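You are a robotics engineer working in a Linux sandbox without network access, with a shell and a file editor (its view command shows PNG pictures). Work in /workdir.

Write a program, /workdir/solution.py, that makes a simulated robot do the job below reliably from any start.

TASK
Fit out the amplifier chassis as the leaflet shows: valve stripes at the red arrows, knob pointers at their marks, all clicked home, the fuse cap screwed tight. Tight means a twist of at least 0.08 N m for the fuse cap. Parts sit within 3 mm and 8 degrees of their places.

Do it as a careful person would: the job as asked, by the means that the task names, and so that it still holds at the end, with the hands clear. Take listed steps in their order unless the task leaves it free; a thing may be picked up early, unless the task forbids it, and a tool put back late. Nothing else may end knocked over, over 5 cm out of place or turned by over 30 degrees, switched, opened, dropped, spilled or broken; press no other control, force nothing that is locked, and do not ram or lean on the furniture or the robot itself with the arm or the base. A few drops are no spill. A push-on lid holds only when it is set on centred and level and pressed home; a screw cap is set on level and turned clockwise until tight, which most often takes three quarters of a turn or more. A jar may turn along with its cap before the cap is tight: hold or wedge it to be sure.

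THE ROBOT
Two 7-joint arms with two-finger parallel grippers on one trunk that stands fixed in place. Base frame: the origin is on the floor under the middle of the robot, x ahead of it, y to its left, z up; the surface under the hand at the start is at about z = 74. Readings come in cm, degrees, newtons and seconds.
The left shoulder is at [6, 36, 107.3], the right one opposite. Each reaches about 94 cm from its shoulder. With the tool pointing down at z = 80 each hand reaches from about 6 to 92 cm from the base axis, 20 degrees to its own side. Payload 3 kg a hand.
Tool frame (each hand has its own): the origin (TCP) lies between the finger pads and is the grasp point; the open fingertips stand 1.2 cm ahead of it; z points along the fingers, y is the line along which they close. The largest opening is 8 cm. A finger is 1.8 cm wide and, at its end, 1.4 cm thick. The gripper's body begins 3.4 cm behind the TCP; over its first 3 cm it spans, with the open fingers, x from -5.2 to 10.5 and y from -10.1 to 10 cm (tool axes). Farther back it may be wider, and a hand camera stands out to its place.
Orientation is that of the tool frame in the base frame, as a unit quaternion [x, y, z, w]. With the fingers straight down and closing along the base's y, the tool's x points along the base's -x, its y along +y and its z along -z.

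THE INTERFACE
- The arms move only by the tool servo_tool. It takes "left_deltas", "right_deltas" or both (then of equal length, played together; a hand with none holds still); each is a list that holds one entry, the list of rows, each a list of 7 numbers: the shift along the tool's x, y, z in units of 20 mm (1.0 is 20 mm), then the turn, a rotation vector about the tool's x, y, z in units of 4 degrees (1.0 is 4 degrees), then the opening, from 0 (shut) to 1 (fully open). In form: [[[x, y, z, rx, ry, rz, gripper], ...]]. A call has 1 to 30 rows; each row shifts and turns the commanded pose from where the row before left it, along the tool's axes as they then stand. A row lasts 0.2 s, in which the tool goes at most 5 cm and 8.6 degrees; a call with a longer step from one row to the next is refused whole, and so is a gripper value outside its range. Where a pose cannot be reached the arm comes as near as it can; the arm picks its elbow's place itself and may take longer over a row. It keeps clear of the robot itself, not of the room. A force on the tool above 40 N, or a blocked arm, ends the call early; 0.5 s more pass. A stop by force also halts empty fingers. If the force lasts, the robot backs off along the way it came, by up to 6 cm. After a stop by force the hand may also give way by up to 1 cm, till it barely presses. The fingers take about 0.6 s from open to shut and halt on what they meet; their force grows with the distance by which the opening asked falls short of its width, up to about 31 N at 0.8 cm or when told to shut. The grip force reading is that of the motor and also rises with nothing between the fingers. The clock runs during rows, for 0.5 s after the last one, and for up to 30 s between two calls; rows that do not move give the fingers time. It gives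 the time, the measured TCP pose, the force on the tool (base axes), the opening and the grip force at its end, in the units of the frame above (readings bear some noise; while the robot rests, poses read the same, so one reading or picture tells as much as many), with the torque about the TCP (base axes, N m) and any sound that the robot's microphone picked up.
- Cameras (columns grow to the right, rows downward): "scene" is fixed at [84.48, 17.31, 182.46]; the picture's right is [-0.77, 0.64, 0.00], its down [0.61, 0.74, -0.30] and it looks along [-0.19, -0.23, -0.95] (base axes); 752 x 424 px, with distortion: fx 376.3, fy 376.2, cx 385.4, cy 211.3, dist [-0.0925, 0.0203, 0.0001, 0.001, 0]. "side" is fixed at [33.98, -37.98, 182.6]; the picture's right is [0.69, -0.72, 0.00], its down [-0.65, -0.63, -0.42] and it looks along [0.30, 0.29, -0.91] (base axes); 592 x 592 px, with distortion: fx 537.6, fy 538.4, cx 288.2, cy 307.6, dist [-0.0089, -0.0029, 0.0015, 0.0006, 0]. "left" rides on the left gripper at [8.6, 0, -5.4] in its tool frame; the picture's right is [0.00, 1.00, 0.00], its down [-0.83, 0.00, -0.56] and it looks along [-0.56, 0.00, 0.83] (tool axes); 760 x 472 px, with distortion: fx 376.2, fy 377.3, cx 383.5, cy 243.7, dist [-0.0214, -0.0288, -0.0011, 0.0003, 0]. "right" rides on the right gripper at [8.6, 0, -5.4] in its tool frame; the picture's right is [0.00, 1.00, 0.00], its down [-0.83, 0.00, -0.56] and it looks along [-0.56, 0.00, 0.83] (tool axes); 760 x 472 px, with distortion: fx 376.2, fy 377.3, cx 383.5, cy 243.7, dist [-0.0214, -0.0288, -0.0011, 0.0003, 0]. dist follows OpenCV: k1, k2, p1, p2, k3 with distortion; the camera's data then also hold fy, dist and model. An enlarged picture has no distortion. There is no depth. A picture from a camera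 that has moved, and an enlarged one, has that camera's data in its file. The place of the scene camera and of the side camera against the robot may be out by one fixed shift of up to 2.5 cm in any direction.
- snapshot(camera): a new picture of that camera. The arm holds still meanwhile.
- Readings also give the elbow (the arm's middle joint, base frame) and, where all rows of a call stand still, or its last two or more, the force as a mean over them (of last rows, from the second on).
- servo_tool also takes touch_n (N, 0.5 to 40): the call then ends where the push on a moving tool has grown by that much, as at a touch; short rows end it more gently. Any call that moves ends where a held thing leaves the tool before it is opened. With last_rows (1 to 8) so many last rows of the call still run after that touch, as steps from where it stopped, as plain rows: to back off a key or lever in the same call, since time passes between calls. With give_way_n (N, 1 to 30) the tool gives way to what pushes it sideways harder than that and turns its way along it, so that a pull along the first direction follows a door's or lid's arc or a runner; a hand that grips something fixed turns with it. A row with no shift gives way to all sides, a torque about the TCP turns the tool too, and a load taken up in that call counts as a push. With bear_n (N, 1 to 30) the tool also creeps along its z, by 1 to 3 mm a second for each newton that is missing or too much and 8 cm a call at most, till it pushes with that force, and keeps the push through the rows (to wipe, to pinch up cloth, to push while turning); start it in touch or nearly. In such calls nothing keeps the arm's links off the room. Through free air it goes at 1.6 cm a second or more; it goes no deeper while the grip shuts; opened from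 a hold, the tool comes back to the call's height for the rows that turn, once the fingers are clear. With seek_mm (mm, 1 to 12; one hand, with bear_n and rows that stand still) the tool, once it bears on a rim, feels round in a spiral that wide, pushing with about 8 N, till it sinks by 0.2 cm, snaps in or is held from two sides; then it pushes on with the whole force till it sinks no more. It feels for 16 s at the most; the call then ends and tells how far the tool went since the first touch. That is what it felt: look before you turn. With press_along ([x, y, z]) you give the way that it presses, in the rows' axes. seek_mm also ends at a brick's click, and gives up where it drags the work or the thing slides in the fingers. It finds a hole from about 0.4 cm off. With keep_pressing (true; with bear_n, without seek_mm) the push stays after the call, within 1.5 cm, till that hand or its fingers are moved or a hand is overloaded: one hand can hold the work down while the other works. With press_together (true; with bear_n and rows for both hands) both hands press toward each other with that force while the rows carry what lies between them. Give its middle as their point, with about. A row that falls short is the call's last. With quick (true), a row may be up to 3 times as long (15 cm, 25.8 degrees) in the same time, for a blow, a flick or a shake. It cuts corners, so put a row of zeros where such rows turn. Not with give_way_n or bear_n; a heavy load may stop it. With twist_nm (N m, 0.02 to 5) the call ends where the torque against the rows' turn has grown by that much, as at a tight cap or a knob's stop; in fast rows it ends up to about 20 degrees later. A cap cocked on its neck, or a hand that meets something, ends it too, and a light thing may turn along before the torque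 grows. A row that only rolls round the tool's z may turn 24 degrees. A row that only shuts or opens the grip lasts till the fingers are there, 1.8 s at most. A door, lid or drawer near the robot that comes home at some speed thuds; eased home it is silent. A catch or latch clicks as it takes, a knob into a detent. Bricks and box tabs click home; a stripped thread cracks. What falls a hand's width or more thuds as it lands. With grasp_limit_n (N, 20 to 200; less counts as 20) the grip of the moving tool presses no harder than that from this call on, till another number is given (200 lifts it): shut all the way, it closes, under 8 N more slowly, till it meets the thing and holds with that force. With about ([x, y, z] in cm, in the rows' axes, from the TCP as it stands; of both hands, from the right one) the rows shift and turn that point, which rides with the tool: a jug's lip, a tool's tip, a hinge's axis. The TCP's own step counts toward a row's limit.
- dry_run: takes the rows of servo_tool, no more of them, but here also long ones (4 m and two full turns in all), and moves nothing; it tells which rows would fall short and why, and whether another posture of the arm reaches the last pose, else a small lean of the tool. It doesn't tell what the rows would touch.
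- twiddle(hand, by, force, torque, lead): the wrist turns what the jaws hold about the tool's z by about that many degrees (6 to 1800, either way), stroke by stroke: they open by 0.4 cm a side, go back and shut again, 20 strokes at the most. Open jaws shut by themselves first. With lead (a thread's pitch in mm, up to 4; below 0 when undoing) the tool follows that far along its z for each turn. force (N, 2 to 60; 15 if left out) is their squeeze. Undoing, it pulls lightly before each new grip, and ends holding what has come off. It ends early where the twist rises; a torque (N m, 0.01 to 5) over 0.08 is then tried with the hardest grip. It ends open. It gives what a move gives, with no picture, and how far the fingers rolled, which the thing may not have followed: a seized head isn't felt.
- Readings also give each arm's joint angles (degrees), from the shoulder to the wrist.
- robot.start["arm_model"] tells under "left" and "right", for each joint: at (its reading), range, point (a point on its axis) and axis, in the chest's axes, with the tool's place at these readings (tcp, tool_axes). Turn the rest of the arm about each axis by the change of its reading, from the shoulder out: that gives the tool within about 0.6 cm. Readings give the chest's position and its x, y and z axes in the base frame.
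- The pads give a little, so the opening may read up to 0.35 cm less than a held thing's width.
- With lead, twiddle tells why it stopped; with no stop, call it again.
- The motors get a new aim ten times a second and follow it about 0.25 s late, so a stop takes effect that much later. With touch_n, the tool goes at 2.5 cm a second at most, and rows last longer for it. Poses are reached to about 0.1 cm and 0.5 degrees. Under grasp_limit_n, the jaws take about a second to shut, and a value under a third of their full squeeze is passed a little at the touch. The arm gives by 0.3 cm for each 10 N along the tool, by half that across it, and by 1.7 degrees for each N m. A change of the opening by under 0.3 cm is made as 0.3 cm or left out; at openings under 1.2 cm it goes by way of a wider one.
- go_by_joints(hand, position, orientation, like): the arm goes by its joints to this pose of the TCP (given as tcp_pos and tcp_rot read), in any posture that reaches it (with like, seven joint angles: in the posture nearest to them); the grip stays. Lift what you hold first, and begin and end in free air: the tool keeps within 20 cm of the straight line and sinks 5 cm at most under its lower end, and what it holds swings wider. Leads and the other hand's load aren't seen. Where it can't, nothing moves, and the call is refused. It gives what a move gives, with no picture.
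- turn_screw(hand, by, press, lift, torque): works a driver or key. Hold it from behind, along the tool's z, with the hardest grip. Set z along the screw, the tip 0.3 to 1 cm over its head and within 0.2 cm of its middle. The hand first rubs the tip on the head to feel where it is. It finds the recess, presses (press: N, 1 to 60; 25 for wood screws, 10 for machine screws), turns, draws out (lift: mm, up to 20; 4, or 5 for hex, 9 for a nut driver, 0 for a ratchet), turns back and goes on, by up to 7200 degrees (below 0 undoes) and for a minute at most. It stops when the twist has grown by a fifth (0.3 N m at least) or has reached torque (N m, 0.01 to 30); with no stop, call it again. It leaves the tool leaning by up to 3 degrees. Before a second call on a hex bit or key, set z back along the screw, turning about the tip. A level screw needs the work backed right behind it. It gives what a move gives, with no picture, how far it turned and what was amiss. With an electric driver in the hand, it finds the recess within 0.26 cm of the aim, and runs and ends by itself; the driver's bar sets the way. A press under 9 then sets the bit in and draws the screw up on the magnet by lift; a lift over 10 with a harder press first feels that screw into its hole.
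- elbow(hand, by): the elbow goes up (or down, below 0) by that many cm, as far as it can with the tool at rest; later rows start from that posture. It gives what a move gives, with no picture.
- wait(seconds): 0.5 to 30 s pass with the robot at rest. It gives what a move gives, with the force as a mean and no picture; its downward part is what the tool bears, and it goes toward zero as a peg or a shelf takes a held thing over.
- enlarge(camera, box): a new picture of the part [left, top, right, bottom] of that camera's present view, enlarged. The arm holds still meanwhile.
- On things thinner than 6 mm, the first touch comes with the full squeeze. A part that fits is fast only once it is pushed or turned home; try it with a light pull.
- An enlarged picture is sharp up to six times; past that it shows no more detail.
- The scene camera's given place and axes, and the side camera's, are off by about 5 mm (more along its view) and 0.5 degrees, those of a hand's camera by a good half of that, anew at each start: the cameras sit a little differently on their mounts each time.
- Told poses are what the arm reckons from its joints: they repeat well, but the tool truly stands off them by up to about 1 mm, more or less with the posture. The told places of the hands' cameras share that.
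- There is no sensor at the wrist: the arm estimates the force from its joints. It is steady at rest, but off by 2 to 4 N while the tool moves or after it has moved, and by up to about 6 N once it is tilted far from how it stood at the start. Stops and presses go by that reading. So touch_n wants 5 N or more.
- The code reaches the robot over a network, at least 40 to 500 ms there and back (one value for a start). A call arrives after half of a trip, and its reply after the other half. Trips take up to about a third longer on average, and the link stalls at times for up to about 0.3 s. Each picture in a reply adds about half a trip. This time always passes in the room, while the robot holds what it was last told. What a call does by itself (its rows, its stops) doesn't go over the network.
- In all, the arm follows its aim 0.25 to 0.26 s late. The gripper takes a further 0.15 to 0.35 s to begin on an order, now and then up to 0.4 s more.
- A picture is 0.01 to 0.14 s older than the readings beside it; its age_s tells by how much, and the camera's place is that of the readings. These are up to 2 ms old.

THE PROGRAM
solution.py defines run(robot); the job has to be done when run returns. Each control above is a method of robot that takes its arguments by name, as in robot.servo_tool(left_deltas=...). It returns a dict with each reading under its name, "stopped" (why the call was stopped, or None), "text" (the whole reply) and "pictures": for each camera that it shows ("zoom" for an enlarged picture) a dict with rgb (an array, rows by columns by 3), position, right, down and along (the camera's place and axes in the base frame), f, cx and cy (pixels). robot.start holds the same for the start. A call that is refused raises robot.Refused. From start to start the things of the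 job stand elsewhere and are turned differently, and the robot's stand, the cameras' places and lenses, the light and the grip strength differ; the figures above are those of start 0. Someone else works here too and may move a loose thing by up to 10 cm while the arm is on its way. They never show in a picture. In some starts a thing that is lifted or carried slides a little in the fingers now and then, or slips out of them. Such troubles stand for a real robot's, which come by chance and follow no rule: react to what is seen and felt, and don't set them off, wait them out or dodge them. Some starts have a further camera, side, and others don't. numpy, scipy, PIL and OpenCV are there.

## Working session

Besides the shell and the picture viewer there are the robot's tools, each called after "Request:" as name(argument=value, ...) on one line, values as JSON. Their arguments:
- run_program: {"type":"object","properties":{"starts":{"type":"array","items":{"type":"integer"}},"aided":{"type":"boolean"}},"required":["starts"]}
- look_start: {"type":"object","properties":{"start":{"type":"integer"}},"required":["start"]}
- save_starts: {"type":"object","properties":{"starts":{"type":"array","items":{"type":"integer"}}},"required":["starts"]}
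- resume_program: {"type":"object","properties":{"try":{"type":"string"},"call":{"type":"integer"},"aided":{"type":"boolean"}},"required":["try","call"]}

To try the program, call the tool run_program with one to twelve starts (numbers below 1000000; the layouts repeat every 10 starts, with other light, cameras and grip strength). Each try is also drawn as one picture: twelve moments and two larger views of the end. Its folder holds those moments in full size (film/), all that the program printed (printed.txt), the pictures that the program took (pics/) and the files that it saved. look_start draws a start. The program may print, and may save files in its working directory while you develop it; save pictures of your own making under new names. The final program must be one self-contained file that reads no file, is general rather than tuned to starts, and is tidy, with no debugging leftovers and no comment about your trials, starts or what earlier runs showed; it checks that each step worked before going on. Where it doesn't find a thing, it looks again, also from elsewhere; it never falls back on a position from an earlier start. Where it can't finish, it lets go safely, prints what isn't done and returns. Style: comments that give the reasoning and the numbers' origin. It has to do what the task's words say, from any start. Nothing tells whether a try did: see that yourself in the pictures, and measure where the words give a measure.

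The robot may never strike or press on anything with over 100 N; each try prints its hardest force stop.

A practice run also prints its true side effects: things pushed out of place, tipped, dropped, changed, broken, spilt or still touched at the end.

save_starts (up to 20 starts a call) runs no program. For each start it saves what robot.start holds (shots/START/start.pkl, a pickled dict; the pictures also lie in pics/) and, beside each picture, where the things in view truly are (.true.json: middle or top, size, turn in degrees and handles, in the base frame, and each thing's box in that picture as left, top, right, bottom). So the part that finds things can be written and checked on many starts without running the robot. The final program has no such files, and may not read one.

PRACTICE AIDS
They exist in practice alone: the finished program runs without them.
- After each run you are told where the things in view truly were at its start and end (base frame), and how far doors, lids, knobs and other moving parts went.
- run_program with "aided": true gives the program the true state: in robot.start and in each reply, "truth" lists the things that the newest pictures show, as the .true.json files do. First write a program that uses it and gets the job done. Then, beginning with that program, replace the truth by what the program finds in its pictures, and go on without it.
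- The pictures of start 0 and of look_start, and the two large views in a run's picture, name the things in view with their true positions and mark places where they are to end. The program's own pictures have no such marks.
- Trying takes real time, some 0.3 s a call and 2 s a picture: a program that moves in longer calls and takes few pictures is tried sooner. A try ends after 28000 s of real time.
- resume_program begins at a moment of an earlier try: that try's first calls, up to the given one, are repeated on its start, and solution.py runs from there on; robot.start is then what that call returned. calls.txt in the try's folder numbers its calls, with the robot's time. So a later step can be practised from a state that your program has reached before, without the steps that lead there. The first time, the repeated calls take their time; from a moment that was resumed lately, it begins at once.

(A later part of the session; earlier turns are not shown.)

View /workdir/runs/027_start17/film.png

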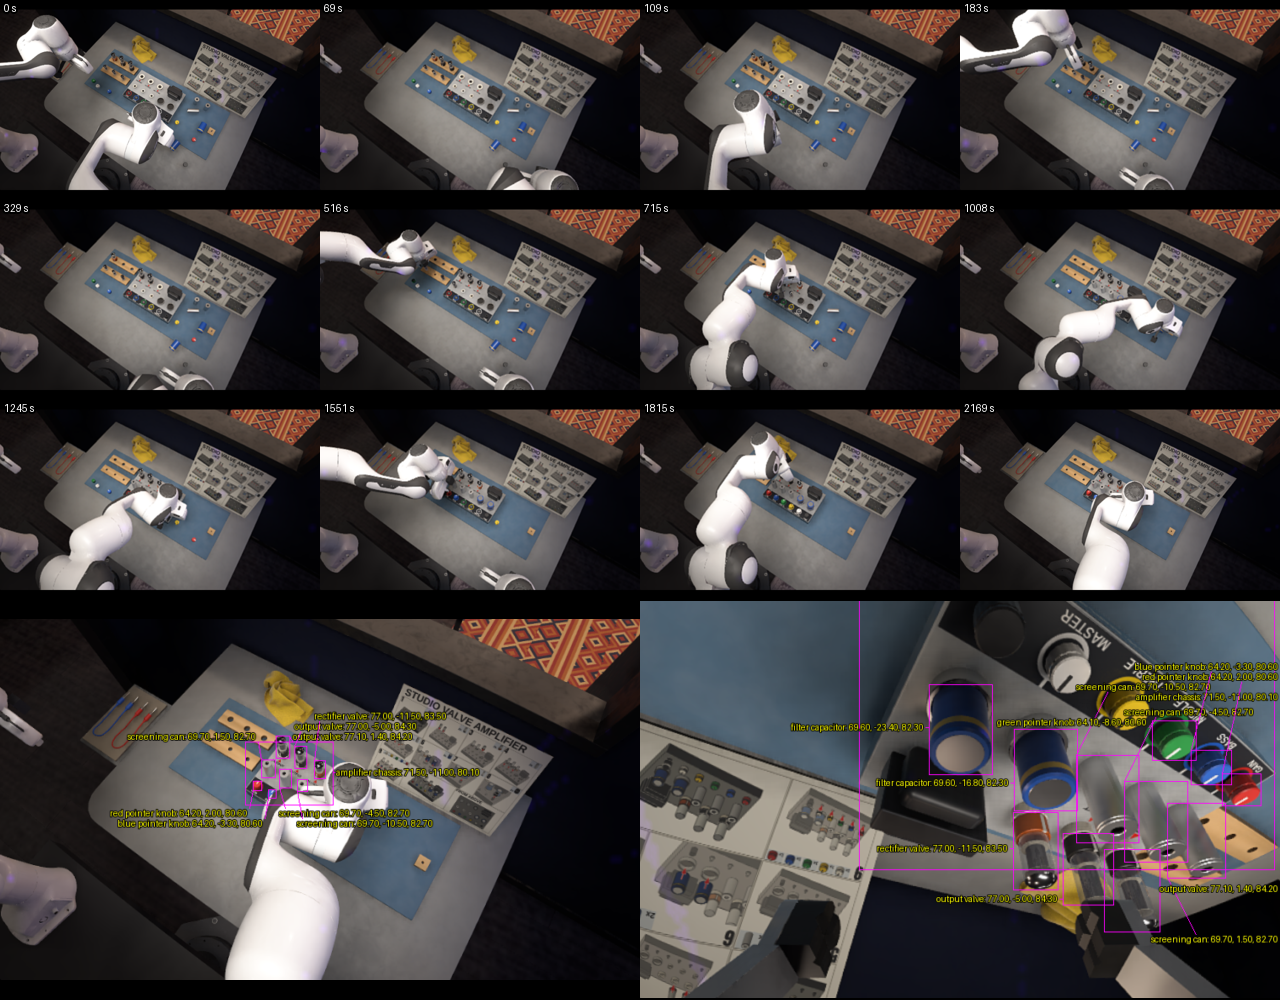

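```bash
cd /workdir && ./build.sh && wc -l src/*.py && cat src/10_base.py src/20_shapes.py src/25_things.py
```

```text
2110 solution.py
   109 src/10_base.py
   126 src/20_shapes.py
   156 src/25_things.py
   240 src/30_view.py
   447 src/40_bench.py
   211 src/50_arm.py
   282 src/60_plan.py
   141 src/70_scout.py
   285 src/80_job.py
  1997 total
"""Fit out the valve amplifier chassis.

Lengths are in cm, angles in degrees, forces in N.  A pose is a 4 x 4 matrix in the base frame.
"""
import contextlib
import copy
import itertools
import re
from dataclasses import dataclass
from functools import cached_property, lru_cache

import cv2
import numpy as np
from scipy import linalg, ndimage, sparse
from scipy.spatial.transform import Rotation

# ---------------------------------------------------------------------------------------------
# Geometry (most helpers take stacks of vectors or poses as well as single ones)
# ---------------------------------------------------------------------------------------------

UP = np.array([0.0, 0.0, 1.0])
DOWN = np.diag([-1.0, 1.0, -1.0])  # tool axes with the fingers down, closing along the base's y
CELL = 0.2                         # side of a cell of the height maps
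CORNER = np.array([10.0, -90.0])   # they cover all that the hands can reach on the table
MAP_SIZE = (550, 900)


def norm(v):
    return np.linalg.norm(v, axis=-1)


def unit(v):
    return v / np.maximum(norm(v), 1e-9)[..., None]


def dot(a, b):
    return np.sum(a * b, axis=-1)


def wrap(degrees):
    return (degrees + 180.0) % 360.0 - 180.0


def heading(degrees):
    """The level unit vector at this angle from the base's x."""
    angle = np.radians(degrees)
    return np.stack([np.cos(angle), np.sin(angle), np.zeros_like(angle)], axis=-1)


def bearing(v):
    return np.degrees(np.arctan2(v[..., 1], v[..., 0]))


def angle_between(a, b):
    return np.degrees(np.arccos(np.clip(dot(unit(a), unit(b)), -1.0, 1.0)))


def turn(vector):
    """The rotation matrix of a rotation vector in degrees."""
    vector = np.asarray(vector, float)
    matrices = Rotation.from_rotvec(vector.reshape(-1, 3), degrees=True).as_matrix()
    return matrices.reshape(vector.shape + (3,))


def yawed(degrees):
    return turn(np.multiply.outer(degrees, UP))


def swing(a, b):
    """The rotation vector of the shortest turn from direction a to direction b."""
    axis = np.cross(a, b) + [1e-7, 0.0, 0.0]  # opposite directions need some axis too
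    return unit(axis) * angle_between(a, b)[..., None]


def frame(axes=np.eye(3), place=np.zeros(3)):
    axes, place = np.asarray(axes, float), np.asarray(place, float)
    pose = np.zeros(np.broadcast_shapes(axes.shape[:-2], place.shape[:-1]) + (4, 4))
    pose[..., :3, :3], pose[..., :3, 3], pose[..., 3, 3] = axes, place, 1.0
    return pose


def place_of(pose):
    return pose[..., :3, 3]


def axis_of(pose):
    return pose[..., :3, 2]


def shifted(pose, by):
    return frame(pose[..., :3, :3], place_of(pose) + by)


def carry(pose, points):
    """Points given in a pose's own frame, in the frame that the pose is given in."""
    return np.asarray(points) @ np.swapaxes(pose[..., :3, :3], -1, -2) + place_of(pose)[..., None, :]


def grid(*axes):
    return np.stack(np.meshgrid(*axes, indexing="ij"), axis=-1).reshape(-1, len(axes)).astype(float)


def corners(x, y, z):
    return grid(x, y, z)


def cells_of(points):
    index = np.rint((points[..., :2] - CORNER) / CELL).astype(int)
    return np.clip(index[..., 0], 0, MAP_SIZE[0] - 1), np.clip(index[..., 1], 0, MAP_SIZE[1] - 1)


# ---------------------------------------------------------------------------------------------
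# Shapes.  Each one tells which edges and which coloured patches an eye at a given place sees.
# ---------------------------------------------------------------------------------------------

# Colours as (hue, its tolerance, least and most saturation, least and most lightness).  Hue and
# saturation are the angle and length of (log R/G, log B/G) after white balance; lightness is the
# log of the brightness over that of the surroundings.  The limits hold nine tenths of each paint.
PAINTS = {"red": (0, 22, 0.35, 9, -9, 9), "orange": (-43, 20, 0.45, 9, -9, 9), "yellow": (-80, 15, 0.4, 9, -9, 9),
          "green": (-150, 25, 0.35, 9, -9, 9), "blue": (130, 17, 0.36, 9, -9, 9), "mat": (143, 18, 0.14, 0.4, -9, 9),
          "wood": (-57, 16, 0.24, 0.55, -9, 9), "grey": (0, 999, -9, 0.25, -9, 9), "dark": (0, 999, -9, 0.5, -9, -0.3),
          "cream": (0, 999, -9, 0.18, 0.2, 9), "mirror": (0, 999, -9, 0.42, -9, 9)}
COLOURS = list(PAINTS)


def circle(x, y, z, radius, count=16):
    """Points on a level circle, each with the direction of the edge there."""
    angles = (np.arange(count) + 0.5) * 360.0 / count
    return np.c_[[x, y, z] + radius * heading(angles), heading(angles + 90.0)]


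def line(a, b, count=12):
    a, b = np.asarray(a, float), np.asarray(b, float)
    shares = (np.arange(count)[:, None] + 0.5) / count
    return np.c_[a + shares * (b - a), np.tile(unit(b - a), (count, 1))]


def rectangle(x, y, z, spacing=1.0):
    loop = [(x[0], y[0], z), (x[1], y[0], z), (x[1], y[1], z), (x[0], y[1], z)]
    return np.concatenate([line(a, b, max(3, int(norm(np.subtract(a, b)) / spacing)))
                           for a, b in zip(loop, loop[1:] + loop[:1])])


class Flat:
    """A thing whose edges stay where they are for any eye above it."""
    sinks = False

    def __init__(self, edges, paint=()):
        self.wire = np.concatenate(edges)
        self.length = 2 * norm(self.wire[:, :3]).max()
        self.colours = np.array([COLOURS.index(colour) for colour, spots in paint for _ in spots], int)
        self.spots = np.array([spot for _, spots in paint for spot in spots], float).reshape(-1, 3)

    def edges(self, eyes):
        wire = np.broadcast_to(self.wire, (len(eyes),) + self.wire.shape)
        return wire[..., :3], wire[..., 3:], np.ones(wire.shape[:2])

    def patches(self, eyes):
        spots = np.broadcast_to(self.spots, (len(eyes),) + self.spots.shape)
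        return spots, self.colours, np.ones(spots.shape[:2])


class Turned:
    """A body of revolution.  Its frame is at its middle, with z towards the end that goes up.

    Heights are given from its foot.  solids and glass: (from, to, radius) of opaque and of clear
    cylinders; rings: (height, radius) of visible circles; dome: (height, radius) of the base of a
    round top; paint: (colour, from, to, radius) of a wall, or of a face where from equals to.
    One that sinks is partly hidden by the hole or clamp that it stands in.
    """

    def __init__(self, length, solids, rings, paint, glass=(), dome=None, sinks=False):
        self.length, self.dome, self.sinks = length, dome, sinks
        self.solids = list(solids)
        if dome:  # the cylinder inside the dome stands for it where it hides things
            self.solids.append((dome[0], (dome[0] + length) / 2, 0.86 * dome[1]))
        self.walls = np.array([(z, r, min(1.0, (z1 - z0) / 2.0)) for z0, z1, r in [*solids, *glass]
                               for z in np.linspace(z0, z1, 2 * int(3 + z1 - z0) + 1)[1::2]])
        self.rings = np.concatenate([circle(0, 0, z, r) for z, r in rings])
        spots = []
        for colour, z0, z1, r in paint:
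            if z0 == z1:
                outward = UP if z0 > length / 2 else -UP
                spots += [(COLOURS.index(colour), *(r * side + z0 * UP), *outward, r * r)
                          for side in heading(np.array([45.0, 135.0, 225.0, 315.0]))]
            else:
                spots += [(COLOURS.index(colour), *(r * side + z * UP), *side, r * (z1 - z0) / 4)
                          for side in heading(np.array([-45.0, 0.0, 45.0])) for z in np.linspace(z0, z1, 7)[1::2]]
        self.spots = np.array(spots)

    def _facing(self, eyes):
        """Work in a frame at the foot that is spun so that the eye lies over its +x."""
        eye = np.c_[norm(eyes[:, :2]), np.zeros(len(eyes)), eyes[:, 2] + self.length / 2]
        return eye[:, None], frame(yawed(bearing(eyes)), -UP * self.length / 2)

    def _in_sight(self, points, eye):
        """False where the line from a point to the eye runs through one of the solids."""
        ray = eye - points
        rise = np.where(np.abs(ray[..., 2]) < 1e-6, 1e-6, ray[..., 2])
        nearest = -dot(points[..., :2], ray[..., :2]) / np.maximum(dot(ray[..., :2], ray[..., :2]), 1e-9)
        clear = np.ones(ray.shape[:-1], bool)
        for z0, z1, radius in self.solids:
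            a, b = (z0 + 0.02 - points[..., 2]) / rise, (z1 - 0.02 - points[..., 2]) / rise
            enter, leave = np.maximum(np.minimum(a, b), 0.0), np.maximum(a, b)
            share = np.clip(nearest, enter, np.maximum(enter, leave))[..., None]
            clear &= (leave <= enter) | (norm((points + share * ray)[..., :2]) > radius - 0.02)
        return clear

    def edges(self, eyes):
        eye, spun = self._facing(eyes)
        z, r, share = self.walls.T
        grazing = np.degrees(np.arccos(np.minimum(r / np.maximum(eye[..., 0], 1e-6), 1.0)))
        foreshortened = share * unit(eye)[..., 0] * (grazing > 0)
        pieces = [(r[:, None] * heading(side * grazing) + np.outer(z, UP), UP, foreshortened) for side in (-1, 1)]
        pieces.append((self.rings[:, :3], self.rings[:, 3:], np.ones((len(eyes), len(self.rings)))))
        if self.dome:
            # Squeezed along z the dome is part of a unit sphere, whose outline is a circle.
            base, radius = self.dome
            stretch = np.array([radius, radius, self.length - base])
            sight = (eye - base * UP) / stretch
            far = norm(sight)[..., None]
            side = np.array([0.0, 1.0, 0.0])
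            over = np.cross(sight / far, side)
            cos, sin = heading(np.linspace(20.0, 160.0, 8)).T[:2, :, None]
            rim = sight / far ** 2 + np.sqrt(1 - far ** -2.0) * (cos * side + sin * over)
            pieces.append((rim * stretch + base * UP, unit((cos * over - sin * side) * stretch), rim[..., 2] > 0))
        points, tangents = (np.concatenate([np.broadcast_to(p[k], p[2].shape + (3,)) for p in pieces], 1) for k in (0, 1))
        weights = np.concatenate([p[2] for p in pieces], 1) * self._in_sight(points, eye)
        return carry(spun, points), tangents @ np.swapaxes(spun[:, :3, :3], 1, 2), weights

    def patches(self, eyes):
        eye, spun = self._facing(eyes)
        points, outward, area = self.spots[:, 1:4], self.spots[:, 4:7], self.spots[:, 7]
        weights = area * np.maximum(dot(unit(eye - points), outward), 0.0) * self._in_sight(points, eye)
        return carry(spun, points), self.spots[:, 0].astype(int), weights


# ---------------------------------------------------------------------------------------------
# The things of the job.  Their sizes were measured in close pictures from the hands' cameras.
# ---------------------------------------------------------------------------------------------

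@dataclass(eq=False)
class Kind:
    name: str
    shape: Turned
    body: tuple              # (from, to, radius) of the stretches of its hull, from the foot up
    stations: tuple          # heights on its axis at which the fingers may take it
    sunk: float = 0.0        # how deep its foot lies under the top of the holder that it comes in
    mark: str = ""           # "stripe" or "pointer"; that lies on the +x side of the part's frame
    ink: int = 1             # 1 for a light mark, -1 for a dark one
    stands: bool = True      # whether it can stand on its foot
    topsy: bool = False      # and on its head

    @property
    def length(self):
        return self.shape.length

    @property
    def radius(self):
        return max(radius for _, _, radius in self.body)

    @cached_property
    def skin(self):
        """Points all over its hull, closer together than the cells of a height map."""
        hoops = [(z, radius) for z0, z1, radius in self.body for z in np.linspace(z0, z1, 2 + int((z1 - z0) / 0.12))]
        hoops += [(z, r) for z0, z1, radius in self.body for z in (z0, z1) for r in np.arange(0.0, radius, 0.12)]
        return np.concatenate([circle(0, 0, z - self.length / 2, radius, 80)[:, :3] for z, radius in hoops])

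    def foot(self, pose):
        return place_of(pose) - self.length / 2 * axis_of(pose)

    def hull(self, pose):
        """Points on hoops around it."""
        rims = [circle(0, 0, z - self.length / 2, radius, 12)[:, :3]
                for z0, z1, radius in self.body for z in np.linspace(z0, z1, 2 + int((z1 - z0) / 1.5))]
        return carry(pose, np.concatenate(rims))


def large_valve(name, length, colour):
    low, high = 3.1 + np.multiply([0.197, 0.745], length - 3.1)  # the mica discs at the ends of its anode
    dome = length - 0.58
    shape = Turned(length, solids=[(1.21, 3.09, 1.58), (low, high, 0.86)], glass=[(3.14, dome, 1.36)], dome=(dome, 1.36),
                   rings=[(1.21, 1.58), (3.09, 1.58), (3.14, 1.36), (low, 1.25), (high, 1.25), (dome, 1.36)],
                   paint=[(colour, 1.21, 3.09, 1.58)])
    return Kind(name, shape, ((0.0, 1.2, 1.0), (1.2, 3.1, 1.58), (3.1, length, 1.38)),
                stations=(length - 1.5, length - 2.5, length / 2), sunk=1.15, mark="stripe")


def knob(name, colour, length=1.8, radius=1.13, bore=0.35, **more):
    shape = Turned(length, solids=[(0.0, length - 0.45, radius), (length - 0.45, length - 0.03, radius - 0.04)],
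                   rings=[(0.0, bore), (0.0, radius), (length - 0.45, radius), (length - 0.03, radius - 0.04)],
                   paint=[(colour, length, length, 0.7), (colour.replace("cream", "grey"), 0.0, length - 0.2, radius)])
    return Kind(name, shape, ((0.0, length, radius),), stations=(length - 0.7, length - 0.3), topsy=True, **more)


OUTPUT_VALVE = large_valve("output valve", 9.3, "dark")
RECTIFIER = large_valve("rectifier valve", 7.7, "orange")
SMALL_VALVE = Kind("small valve",
                   Turned(5.7, solids=[(1.75, 4.46, 0.62)], glass=[(0.7, 5.3, 0.96)], dome=(5.3, 0.96),
                          rings=[(1.75, 0.9), (4.46, 0.9), (5.3, 0.96)], paint=[("mirror", 1.9, 4.3, 0.62)]),
                   ((0.0, 0.7, 0.6), (0.7, 5.7, 0.98)), stations=(4.5, 3.7, 2.9), sunk=0.7)
CAN = Kind("screening can",
           Turned(6.5, solids=[(0.0, 6.5, 1.38)], paint=[("mirror", 0.5, 6.0, 1.38), ("mirror", 6.5, 6.5, 0.95)],
                  rings=[(0.0, 1.38), (0.0, 1.17), (6.17, 1.38), (6.5, 1.37), (6.5, 0.49)]),
           ((0.0, 6.5, 1.39),), stations=(5.3, 4.3, 3.3), topsy=True)
CAPACITOR = Kind("filter capacitor",
                 Turned(5.8, solids=[(0.06, 5.55, 1.74)], sinks=True, paint=[("blue", 0.3, 4.4, 1.74), ("yellow", 4.8, 5.0, 1.74)],
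                        rings=[(0.06, 1.74), (4.64, 1.74), (5.15, 1.74), (5.55, 1.74), (5.8, 1.35)]),
                 ((0.0, 5.8, 1.75),), stations=(4.6, 3.8, 2.9), topsy=True)
FUSE = Kind("fuse",
            Turned(3.2, solids=[(0.0, 0.5, 0.3), (2.7, 3.2, 0.3)], glass=[(0.5, 2.7, 0.28)], sinks=True,
                   rings=[(z, 0.3) for z in (0.0, 0.5, 2.7, 3.2)], paint=[("mirror", 0.0, 0.5, 0.3), ("mirror", 2.7, 3.2, 0.3)]),
            ((0.0, 3.2, 0.3),), stations=(3.0,), sunk=1.2, stands=False)
FUSE_CAP = knob("fuse cap", "dark", length=2.15, radius=1.17, bore=0.8)
KNOBS = [knob(f"{name} knob", colour, mark="pointer", ink=ink) for name, colour, ink in
         [("red", "red", 1), ("blue", "blue", 1), ("green", "green", 1), ("yellow", "yellow", -1), ("white", "cream", -1)]]


@dataclass(eq=False)
class Seat:
    kind: Kind
    spot: tuple              # on the chassis' top, in the chassis' frame
    mouth: float             # height over the top at which the part's foot first meets something
    depth: float             # height of its foot over the top when it is home
    entered: float           # a light push leaves it under this height over its home only if it is past all rims
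    facing: float = None     # where its mark has to point, from the chassis' x
    clicks: bool = True
    lean: float = 5.5        # how far it may lean there

    def pose(self, chassis, foot=None, spin=None):
        """The part's pose when home, or with its foot at another height or with another spin."""
        height = (self.depth if foot is None else foot) + self.kind.length / 2
        return chassis @ frame(yawed((self.facing or 0.0) if spin is None else spin), [*self.spot, height])


# The chassis' frame is at the middle of its top, with x from the knobs to the large valves.
LARGE_SOCKETS = [(5.6, 12.5), (5.6, 6.0), (5.6, -0.5)]
SMALL_SOCKETS = [(-1.8, 12.5), (-1.8, 6.5), (-1.8, 0.5)]
CLAMPS = [(-1.8, -5.8), (-1.8, -12.4)]
SHAFTS = [(-7.3, 13.0 - 5.3 * k) for k in range(5)]
HOLDER = (-7.6, -13.5)
FITTINGS = [(LARGE_SOCKETS, 1.75, 1.25), (SMALL_SOCKETS, 1.15, 0.85), (CLAMPS, 2.15, 1.5), (SHAFTS, 0.5, 1.45),
            ([HOLDER], 0.8, 2.2)]  # with their radii and heights
TRANSFORMER = ((2.8, 10.0), (-15.0, -6.5), (0.0, 6.1))

# The leaflet's steps, in its order.  Stripes face the arrows in front of the sockets; the knobs'
# marks lie behind them.  The heights were felt with the parts; a valve's pins bind as high up as
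# its socket's rim, so that only the firm push tells whether they have entered.
SEATS = [*(Seat(kind, spot, 1.24, 0.35, 1.3, 180.0) for kind, spot in zip((OUTPUT_VALVE, OUTPUT_VALVE, RECTIFIER), LARGE_SOCKETS)),
         *(Seat(SMALL_VALVE, spot, 0.84, 0.35, 1.0, lean=2.5) for spot in SMALL_SOCKETS),  # or the can won't go over it
         *(Seat(CAN, spot, 6.05, 0.15, 0.45) for spot in SMALL_SOCKETS),
         *(Seat(CAPACITOR, spot, 1.5, 0.1, 1.28) for spot in CLAMPS),
         Seat(FUSE, HOLDER, 2.2, 0.1, 0.8, clicks=False, lean=12.0), Seat(FUSE_CAP, HOLDER, 3.3, 1.52, 0.55, clicks=False, lean=12.0),
         *(Seat(kind, spot, 1.42, 0.4, 0.5, 0.0) for kind, spot in zip(KNOBS, SHAFTS))]

CHASSIS = Flat([*(circle(*spot, 0.07, r) for spot in SHAFTS for r in (1.569, 1.248)),
                *(circle(*spot, 1.31, r) for spot in LARGE_SOCKETS for r in (1.686, 0.957)),
                *(circle(*spot, 0.91, r) for spot in SMALL_SOCKETS for r in (1.109, 0.647)),
                *(circle(*spot, 1.56, r) for spot in CLAMPS for r in (2.084, 1.847)),
                line((-5.14, -15, 0.07), (-5.14, 15, 0.07), 20)])
CHASSIS_OUTLINE = Flat([rectangle((-10, 10), (-16, 16), 0.0), line((-5.14, -15, 0), (-5.14, 15, 0), 30),
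                        *(circle(*spot, 0.0, 1.4, 8) for spot in SHAFTS),
                        *(circle(*spot, 1.24, 0.96, 8) for spot in LARGE_SOCKETS),
                        *(circle(*spot, 1.49, 1.85, 12) for spot in CLAMPS)])
CHASSIS_HEIGHT, MAT_HEIGHT = 4.5, 0.8


@dataclass(eq=False)
class Holder:
    """A wooden block with holes, in which parts come.  Its frame is at the middle of its top."""
    width: float
    length: float
    height: float
    holes: tuple
    bore: float
    takes: tuple

    @cached_property
    def shape(self):
        x, y = self.width / 2, self.length / 2
        spots = grid([0.5 - x, x - 0.5], np.linspace(0.5 - y, y - 0.5, 8), [0.0])
        return Flat([rectangle((-x, x), (-y, y), 0.0, 0.5)], [("wood", spots)])


HOLDERS = [Holder(5.4, 21.0, 1.4, (-7.0, 0.0, 7.0), 1.1, (OUTPUT_VALVE, RECTIFIER)),
           Holder(5.0, 21.0, 1.2, (-7.0, 0.0, 7.0), 0.7, (SMALL_VALVE,)),
           Holder(3.6, 3.6, 1.2, (0.0,), 0.4, (FUSE,))]

# An A3 sheet that leans back by 30 degrees; its frame is on the table under the middle of its foot.
LEAFLET_CORNERS = np.array([(0.0, -21.0, 1.0), (0.0, 21.0, 1.0), (14.85, 21.0, 26.7), (14.85, -21.0, 26.7)])
LEAFLET = Flat([line(a, b, 30) for a, b in zip(LEAFLET_CORNERS, np.roll(LEAFLET_CORNERS, 1, 0))])
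```

```bash
cd /workdir && cat src/30_view.py
```

```text
# ---------------------------------------------------------------------------------------------
# Pictures, and fitting shapes to them
# ---------------------------------------------------------------------------------------------

def sample(image, pixels):
    """Bilinear values of an image at an array of (column, row); zero outside it."""
    flat = np.clip(pixels.reshape(-1, 2), -9.0, 9999.0).astype(np.float32)
    padded = np.concatenate([flat, np.zeros((-len(flat) % 512 + 512, 2), np.float32)])  # remap wants a 2-d map
    values = cv2.remap(image, padded.reshape(-1, 512, 2), None, cv2.INTER_LINEAR)
    return values.reshape((-1,) + image.shape[2:])[:len(flat)].reshape(pixels.shape[:-1] + image.shape[2:])


class View:
    """An undistorted picture from a hand's camera, with the pose it was taken from."""

    def __init__(self, picture, arm, target):
        self.arm, self.tool, self.rgb, self.f = arm, arm.tool, picture["rgb"], picture["f"]
        self.centre = np.array([picture["cx"], picture["cy"]]) - 0.5  # array indices name pixel middles
        self.told = frame(np.transpose([picture[k] for k in ("right", "down", "along")]), picture["position"])
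        self.scale = self.f / norm(target - place_of(self.told))  # pixels per cm at the target
        self.clear = np.zeros(self.rgb.shape[:2], np.uint8)
        self.clear[3:-3, 3:-3] = 1
        self.floor = None                                        # a height map of the tops that have holes
        # The square root evens out the grain between bright and shaded parts of a picture.
        smooth = cv2.GaussianBlur(np.sqrt(self.rgb.astype(np.float32) + 4.0), (0, 0), 0.9)
        gx, gy = (cv2.Sobel(smooth, cv2.CV_32F, dx, 1 - dx, scale=0.125) for dx in (1, 0))
        self.slopes = np.dstack([dot(gx, gx), dot(gx, gy), dot(gy, gy)])
        # Most of a picture is plain, so a low quantile of its slope measures the grain.
        self.faint = max(0.05, 3.5 * np.sqrt(np.quantile((self.slopes[..., 0] + self.slopes[..., 2])[::4, ::4], 0.3)))

    @property
    def camera(self):
        return self.told @ self.arm.mount

    def copy(self):
        """The same picture, from which other things can be struck."""
        twin = copy.copy(self)
        twin.clear = self.clear.copy()
        return twin

    @cached_property
    def paints(self):
        """For each of the colours how well each pixel fits it, 0 to 1, at half the size."""
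        small = cv2.pyrDown(self.rgb)
        around = cv2.medianBlur(cv2.resize(small.max(2), None, fx=0.25, fy=0.25, interpolation=cv2.INTER_AREA), 21)
        red, green, blue = np.log(small / self.arm.white + 8.0).astype(np.float32).transpose(2, 0, 1)
        hue, saturation = np.degrees(np.arctan2(blue - green, red - green)), np.hypot(blue - green, red - green)
        light = np.log((small.max(2) + 8.0) / (cv2.resize(around, hue.shape[::-1]) + 8.0)).astype(np.float32)
        inside = [np.minimum.reduce([(within - np.abs(wrap(hue - tone))) / 10, (saturation - pale) / 0.1,
                                     (rich - saturation) / 0.1, (light - dim) / 0.2, (bright - light) / 0.2])
                  for tone, within, pale, rich, dim, bright in PAINTS.values()]
        return np.clip(np.array(inside) + 0.5, 0.0, 1.0).astype(np.float16)

    @cached_property
    def layers(self):
        """Half-size maps for a coarse search: nearness to an edge for 8 directions, then the colours."""
        maps, slopes = [], cv2.pyrDown(self.slopes)
        for along in heading(np.arange(8) * 22.5).astype(np.float32):
            steep = self.contrast(slopes, along) ** 2
            near = grown = steep / (steep + self.faint ** 2) * self.clear[::2, ::2]
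            for step in range(1, 6):
                grown = cv2.dilate(grown, cv2.getStructuringElement(step % 2, (3, 3)))
                near = np.maximum(near, grown * (1 - step / 7))
            maps.append(near)
        return (255 * np.concatenate([maps, self.paints])).astype(np.uint8)

    def project(self, points):
        camera = self.camera
        local = (points - place_of(camera)) @ camera[:3, :3]
        return self.centre + self.f * local[..., :2] / np.maximum(local[..., 2:], 0.5)

    def shows(self, points):
        return sample(self.clear, self.project(points)) > 0

    def covers(self, poses, shape):
        """For which of these poses the shape is at least partly in the picture."""
        off = np.abs(self.project(place_of(poses)) - np.array(self.clear.shape[::-1]) / 2)
        return np.all(off < np.array(self.clear.shape[::-1]) / 2 + shape.length / 2 * self.scale, axis=-1)

    def hide(self, points):
        """Leave out of all fits what lies behind the convex hull of these points."""
        hull = cv2.convexHull(np.clip(self.project(points), -5000, 5000).astype(np.int32))
        cv2.fillConvexPoly(self.clear, hull, 0)

    def exposed(self, shape, poses, points):
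        """False for those points of an upright shape that lie inside the hole or clamp it stands in."""
        if not shape.sinks or self.floor is None:
            return True
        return (points[..., 2] > self.floor[cells_of(place_of(poses))][:, None] - 0.1) | (poses[:, 2, 2:3] < 0.9)

    def outline(self, shape, poses):
        """The edge points of a shape at each of these poses, their directions and weights."""
        eyes = carry(np.linalg.inv(poses), [place_of(self.camera)])[:, 0]
        points, tangents, weights = shape.edges(eyes)
        points = carry(poses, points)
        return points, tangents @ np.swapaxes(poses[:, :3, :3], 1, 2), weights * self.exposed(shape, poses, points)

    def coat(self, shape, poses):
        """The painted spots of a shape at each of these poses, their colours and weights."""
        eyes = carry(np.linalg.inv(poses), [place_of(self.camera)])[:, 0]
        points, colours, weights = shape.patches(eyes)
        points = carry(poses, points)
        return points, np.broadcast_to(colours, weights.shape), weights * self.exposed(shape, poses, points)

    def lookup(self, maps, points, layers, weights, offsets=np.zeros((1, 3))):
        """Weighted sums of map values, and of the weights in sight, for each pose and each offset of it."""
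        pose, point = np.nonzero(weights > 0)
        camera = self.camera
        x, y, z = (((points[pose, point] - place_of(camera)) @ camera[:3, :3]).T.astype(np.float32)[:, :, None]
                   + (offsets @ camera[:3, :3]).T.astype(np.float32)[:, None])
        z = np.float32(self.f / 2) / np.maximum(z, 0.5)
        column, row = (np.clip(a * z + np.float32(c / 2 + 0.5), 0, size - 1).astype(np.int32)
                       for a, c, size in zip((x, y), self.centre, maps.shape[:0:-1]))
        pixel = row * maps.shape[2] + column
        seen = np.ascontiguousarray(self.clear[::2, ::2]).take(pixel).astype(np.float32)
        values = maps.take(pixel + (layers[pose, point] * maps[0].size)[:, None]) * seen
        summing = sparse.csr_matrix((weights[pose, point], (pose, np.arange(len(pose)))), (len(points), len(pose)))
        return np.array([summing @ values, summing @ seen])

    @staticmethod
    def contrast(slopes, along):
        """How steeply the colour changes across a direction; nil for edges 35 degrees off it."""
        x, y = along[..., 0], along[..., 1]
        lengthwise = slopes[..., 0] * x * x + 2 * slopes[..., 1] * x * y + slopes[..., 2] * y * y
        return np.sqrt(np.maximum(slopes[..., 0] + slopes[..., 2] - 3 * lengthwise, 0.0))

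    def match(self, points, tangents, reach):
        """For each edge point the likeliest edge in the picture within reach.

        Gives the direction in which the point would have to move, how far, and a strength 0 to 1.
        """
        across = unit(np.cross(tangents, points - place_of(self.camera)))
        here = self.project(points)
        sideways = (self.project(points + 0.01 * across) - here) / 0.01
        along = unit(self.project(points + 0.01 * tangents) - here)
        count = int(np.clip(reach * self.scale, 2, 24)) + 1
        offsets = np.arange(-count, count + 1, dtype=np.float32) * reach / (count - 1)
        pixels = here[..., None, :].astype(np.float32) + offsets[:, None] * sideways[..., None, :].astype(np.float32)
        steep = self.contrast(sample(self.slopes, pixels), along[..., None, :].astype(np.float32))
        before, peak, after = steep[..., :-2], steep[..., 1:-1], steep[..., 2:]
        merit = (peak > before) * (peak >= after) * peak / (peak + 3 * self.faint) * np.exp(-(offsets[1:-1] / reach) ** 2)
        best = merit.argmax(-1)[..., None]
        before, peak, after, merit = (np.take_along_axis(a, best, -1)[..., 0] for a in (before, peak, after, merit))
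        between = np.clip(0.5 * (before - after) / np.minimum(before - 2 * peak + after, -1e-6), -0.5, 0.5)
        distance = offsets[best[..., 0] + 1] + between * (offsets[1] - offsets[0])
        return across, distance, (merit > 0) * peak ** 2 / (peak ** 2 + self.faint ** 2)

    def pulls(self, shape, poses, reach):
        """What this picture says about a small move (shift, turn in radians) of each pose.

        Gives the normal equations of a robust fit, and the points and directions behind them.
        """
        points, tangents, weights = self.outline(shape, poses)
        weights = weights * self.shows(points)
        across, distance, strength = self.match(points, tangents, reach)
        levers = np.concatenate([across, np.cross(points - place_of(poses)[:, None], across)], -1)
        # Neighbouring points share their errors: count each as if it were good to 0.1 cm.
        weights = weights * strength / (1 + (distance / (0.4 * reach)) ** 2) / 0.1 ** 2
        weighted = np.swapaxes(levers * weights[..., None], 1, 2)
        return weighted @ levers, (weighted @ distance[..., None])[..., 0]


def moved(poses, step):
    return frame(turn(np.degrees(step[..., 3:])) @ poses[..., :3, :3], place_of(poses) + step[..., :3])


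def doubt(shift, tilt, axes=np.eye(3)):
    """The information in a guess that is good to these cm and degrees along and about the axes."""
    information = np.zeros((6, 6))
    information[:3, :3] = axes / np.square(np.broadcast_to(shift, 3)) @ axes.T
    information[3:, 3:] = axes / np.square(np.radians(np.broadcast_to(tilt, 3))) @ axes.T
    return information


def refine(views, shape, poses, prior, reaches=(0.5, 0.35, 0.2, 0.12, 0.12)):
    """Pull a stack of guessed poses onto the edges in the views, with a narrowing search."""
    poses, travelled = poses.copy(), np.zeros((len(poses), 6))
    prior = np.broadcast_to(prior, (len(poses), 6, 6))
    for reach in reaches:
        matrix, vector = prior.copy(), -(prior @ travelled[..., None])[..., 0]
        for view in views:
            near = view.covers(poses, shape)
            if near.any():
                more = view.pulls(shape, poses[near], reach)
                matrix[near] += more[0]
                vector[near] += more[1]
        step = np.linalg.solve(matrix, vector[..., None])[..., 0]
        poses, travelled = moved(poses, step), travelled + step
    return poses


def verdict(edges, paint, enough):
    """A score from 0 to 1 out of the (fitting, seen) sums.  What is hardly seen scores little."""
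    return edges[0] / np.maximum(edges[1], enough) * (0.5 + 0.5 * (paint[0] + 0.08) / (paint[1] + 0.1))


def sweep(views, shape, poses, offsets):
    """Coarse scores of a shape for each pose, shifted by each offset."""
    edges, paint = np.zeros((2, 2, len(poses), len(offsets)))
    whole = 1.0
    for view in views:
        points, tangents, weights = view.outline(shape, poses)
        whole = np.maximum(whole, weights.sum(1, keepdims=True))
        along = view.project(points + 0.01 * tangents) - view.project(points)
        edges += view.lookup(view.layers, points, np.rint(bearing(along) / 22.5).astype(int) % 8, weights, offsets)
        points, colours, weights = view.coat(shape, poses)
        paint += view.lookup(view.layers, points, colours + 8, weights, offsets)
    edges[0] /= 255
    paint[0] /= 255
    return verdict(edges, paint, whole * min(1.5, 0.6 * len(views) + 0.1))


def agreement(views, shape, poses, reach=0.12):
    """Fine scores of a shape at these poses."""
    edges, paint = np.zeros((2, 2, len(poses)))
    whole = np.ones(len(poses))
    for view in views:
        near = view.covers(poses, shape)
        if near.any():
            # Each picture may be out by about a millimetre against the others.
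            own = refine([view], shape, poses[near], doubt(0.08, 0.5), (2 * reach, 1.2 * reach))
            points, tangents, weights = view.outline(shape, own)
            whole[near] = np.maximum(whole[near], weights.sum(1))
            weights = weights * view.shows(points)
            edges[:, near] += [dot(weights, view.match(points, tangents, reach)[2]), weights.sum(1)]
            paint[:, near] += view.lookup(view.paints, *view.coat(shape, own))[..., 0]
    return verdict(edges, paint, whole * min(1.5, 0.6 * len(views) + 0.1))


def distinct(poses, scores, most, apart=1.0, turned=25.0, axis=2):
    """The indices of the best poses, leaving out those that are much like a better one."""
    order, chosen = np.argsort(-scores), []
    while len(order) and len(chosen) < most:
        best = poses[order[0]]
        chosen.append(order[0])
        order = order[(norm(place_of(poses[order]) - place_of(best)) > apart)
                      | (angle_between(poses[order, :3, axis], best[:3, axis]) > turned)]
    return np.array(chosen, int)
```

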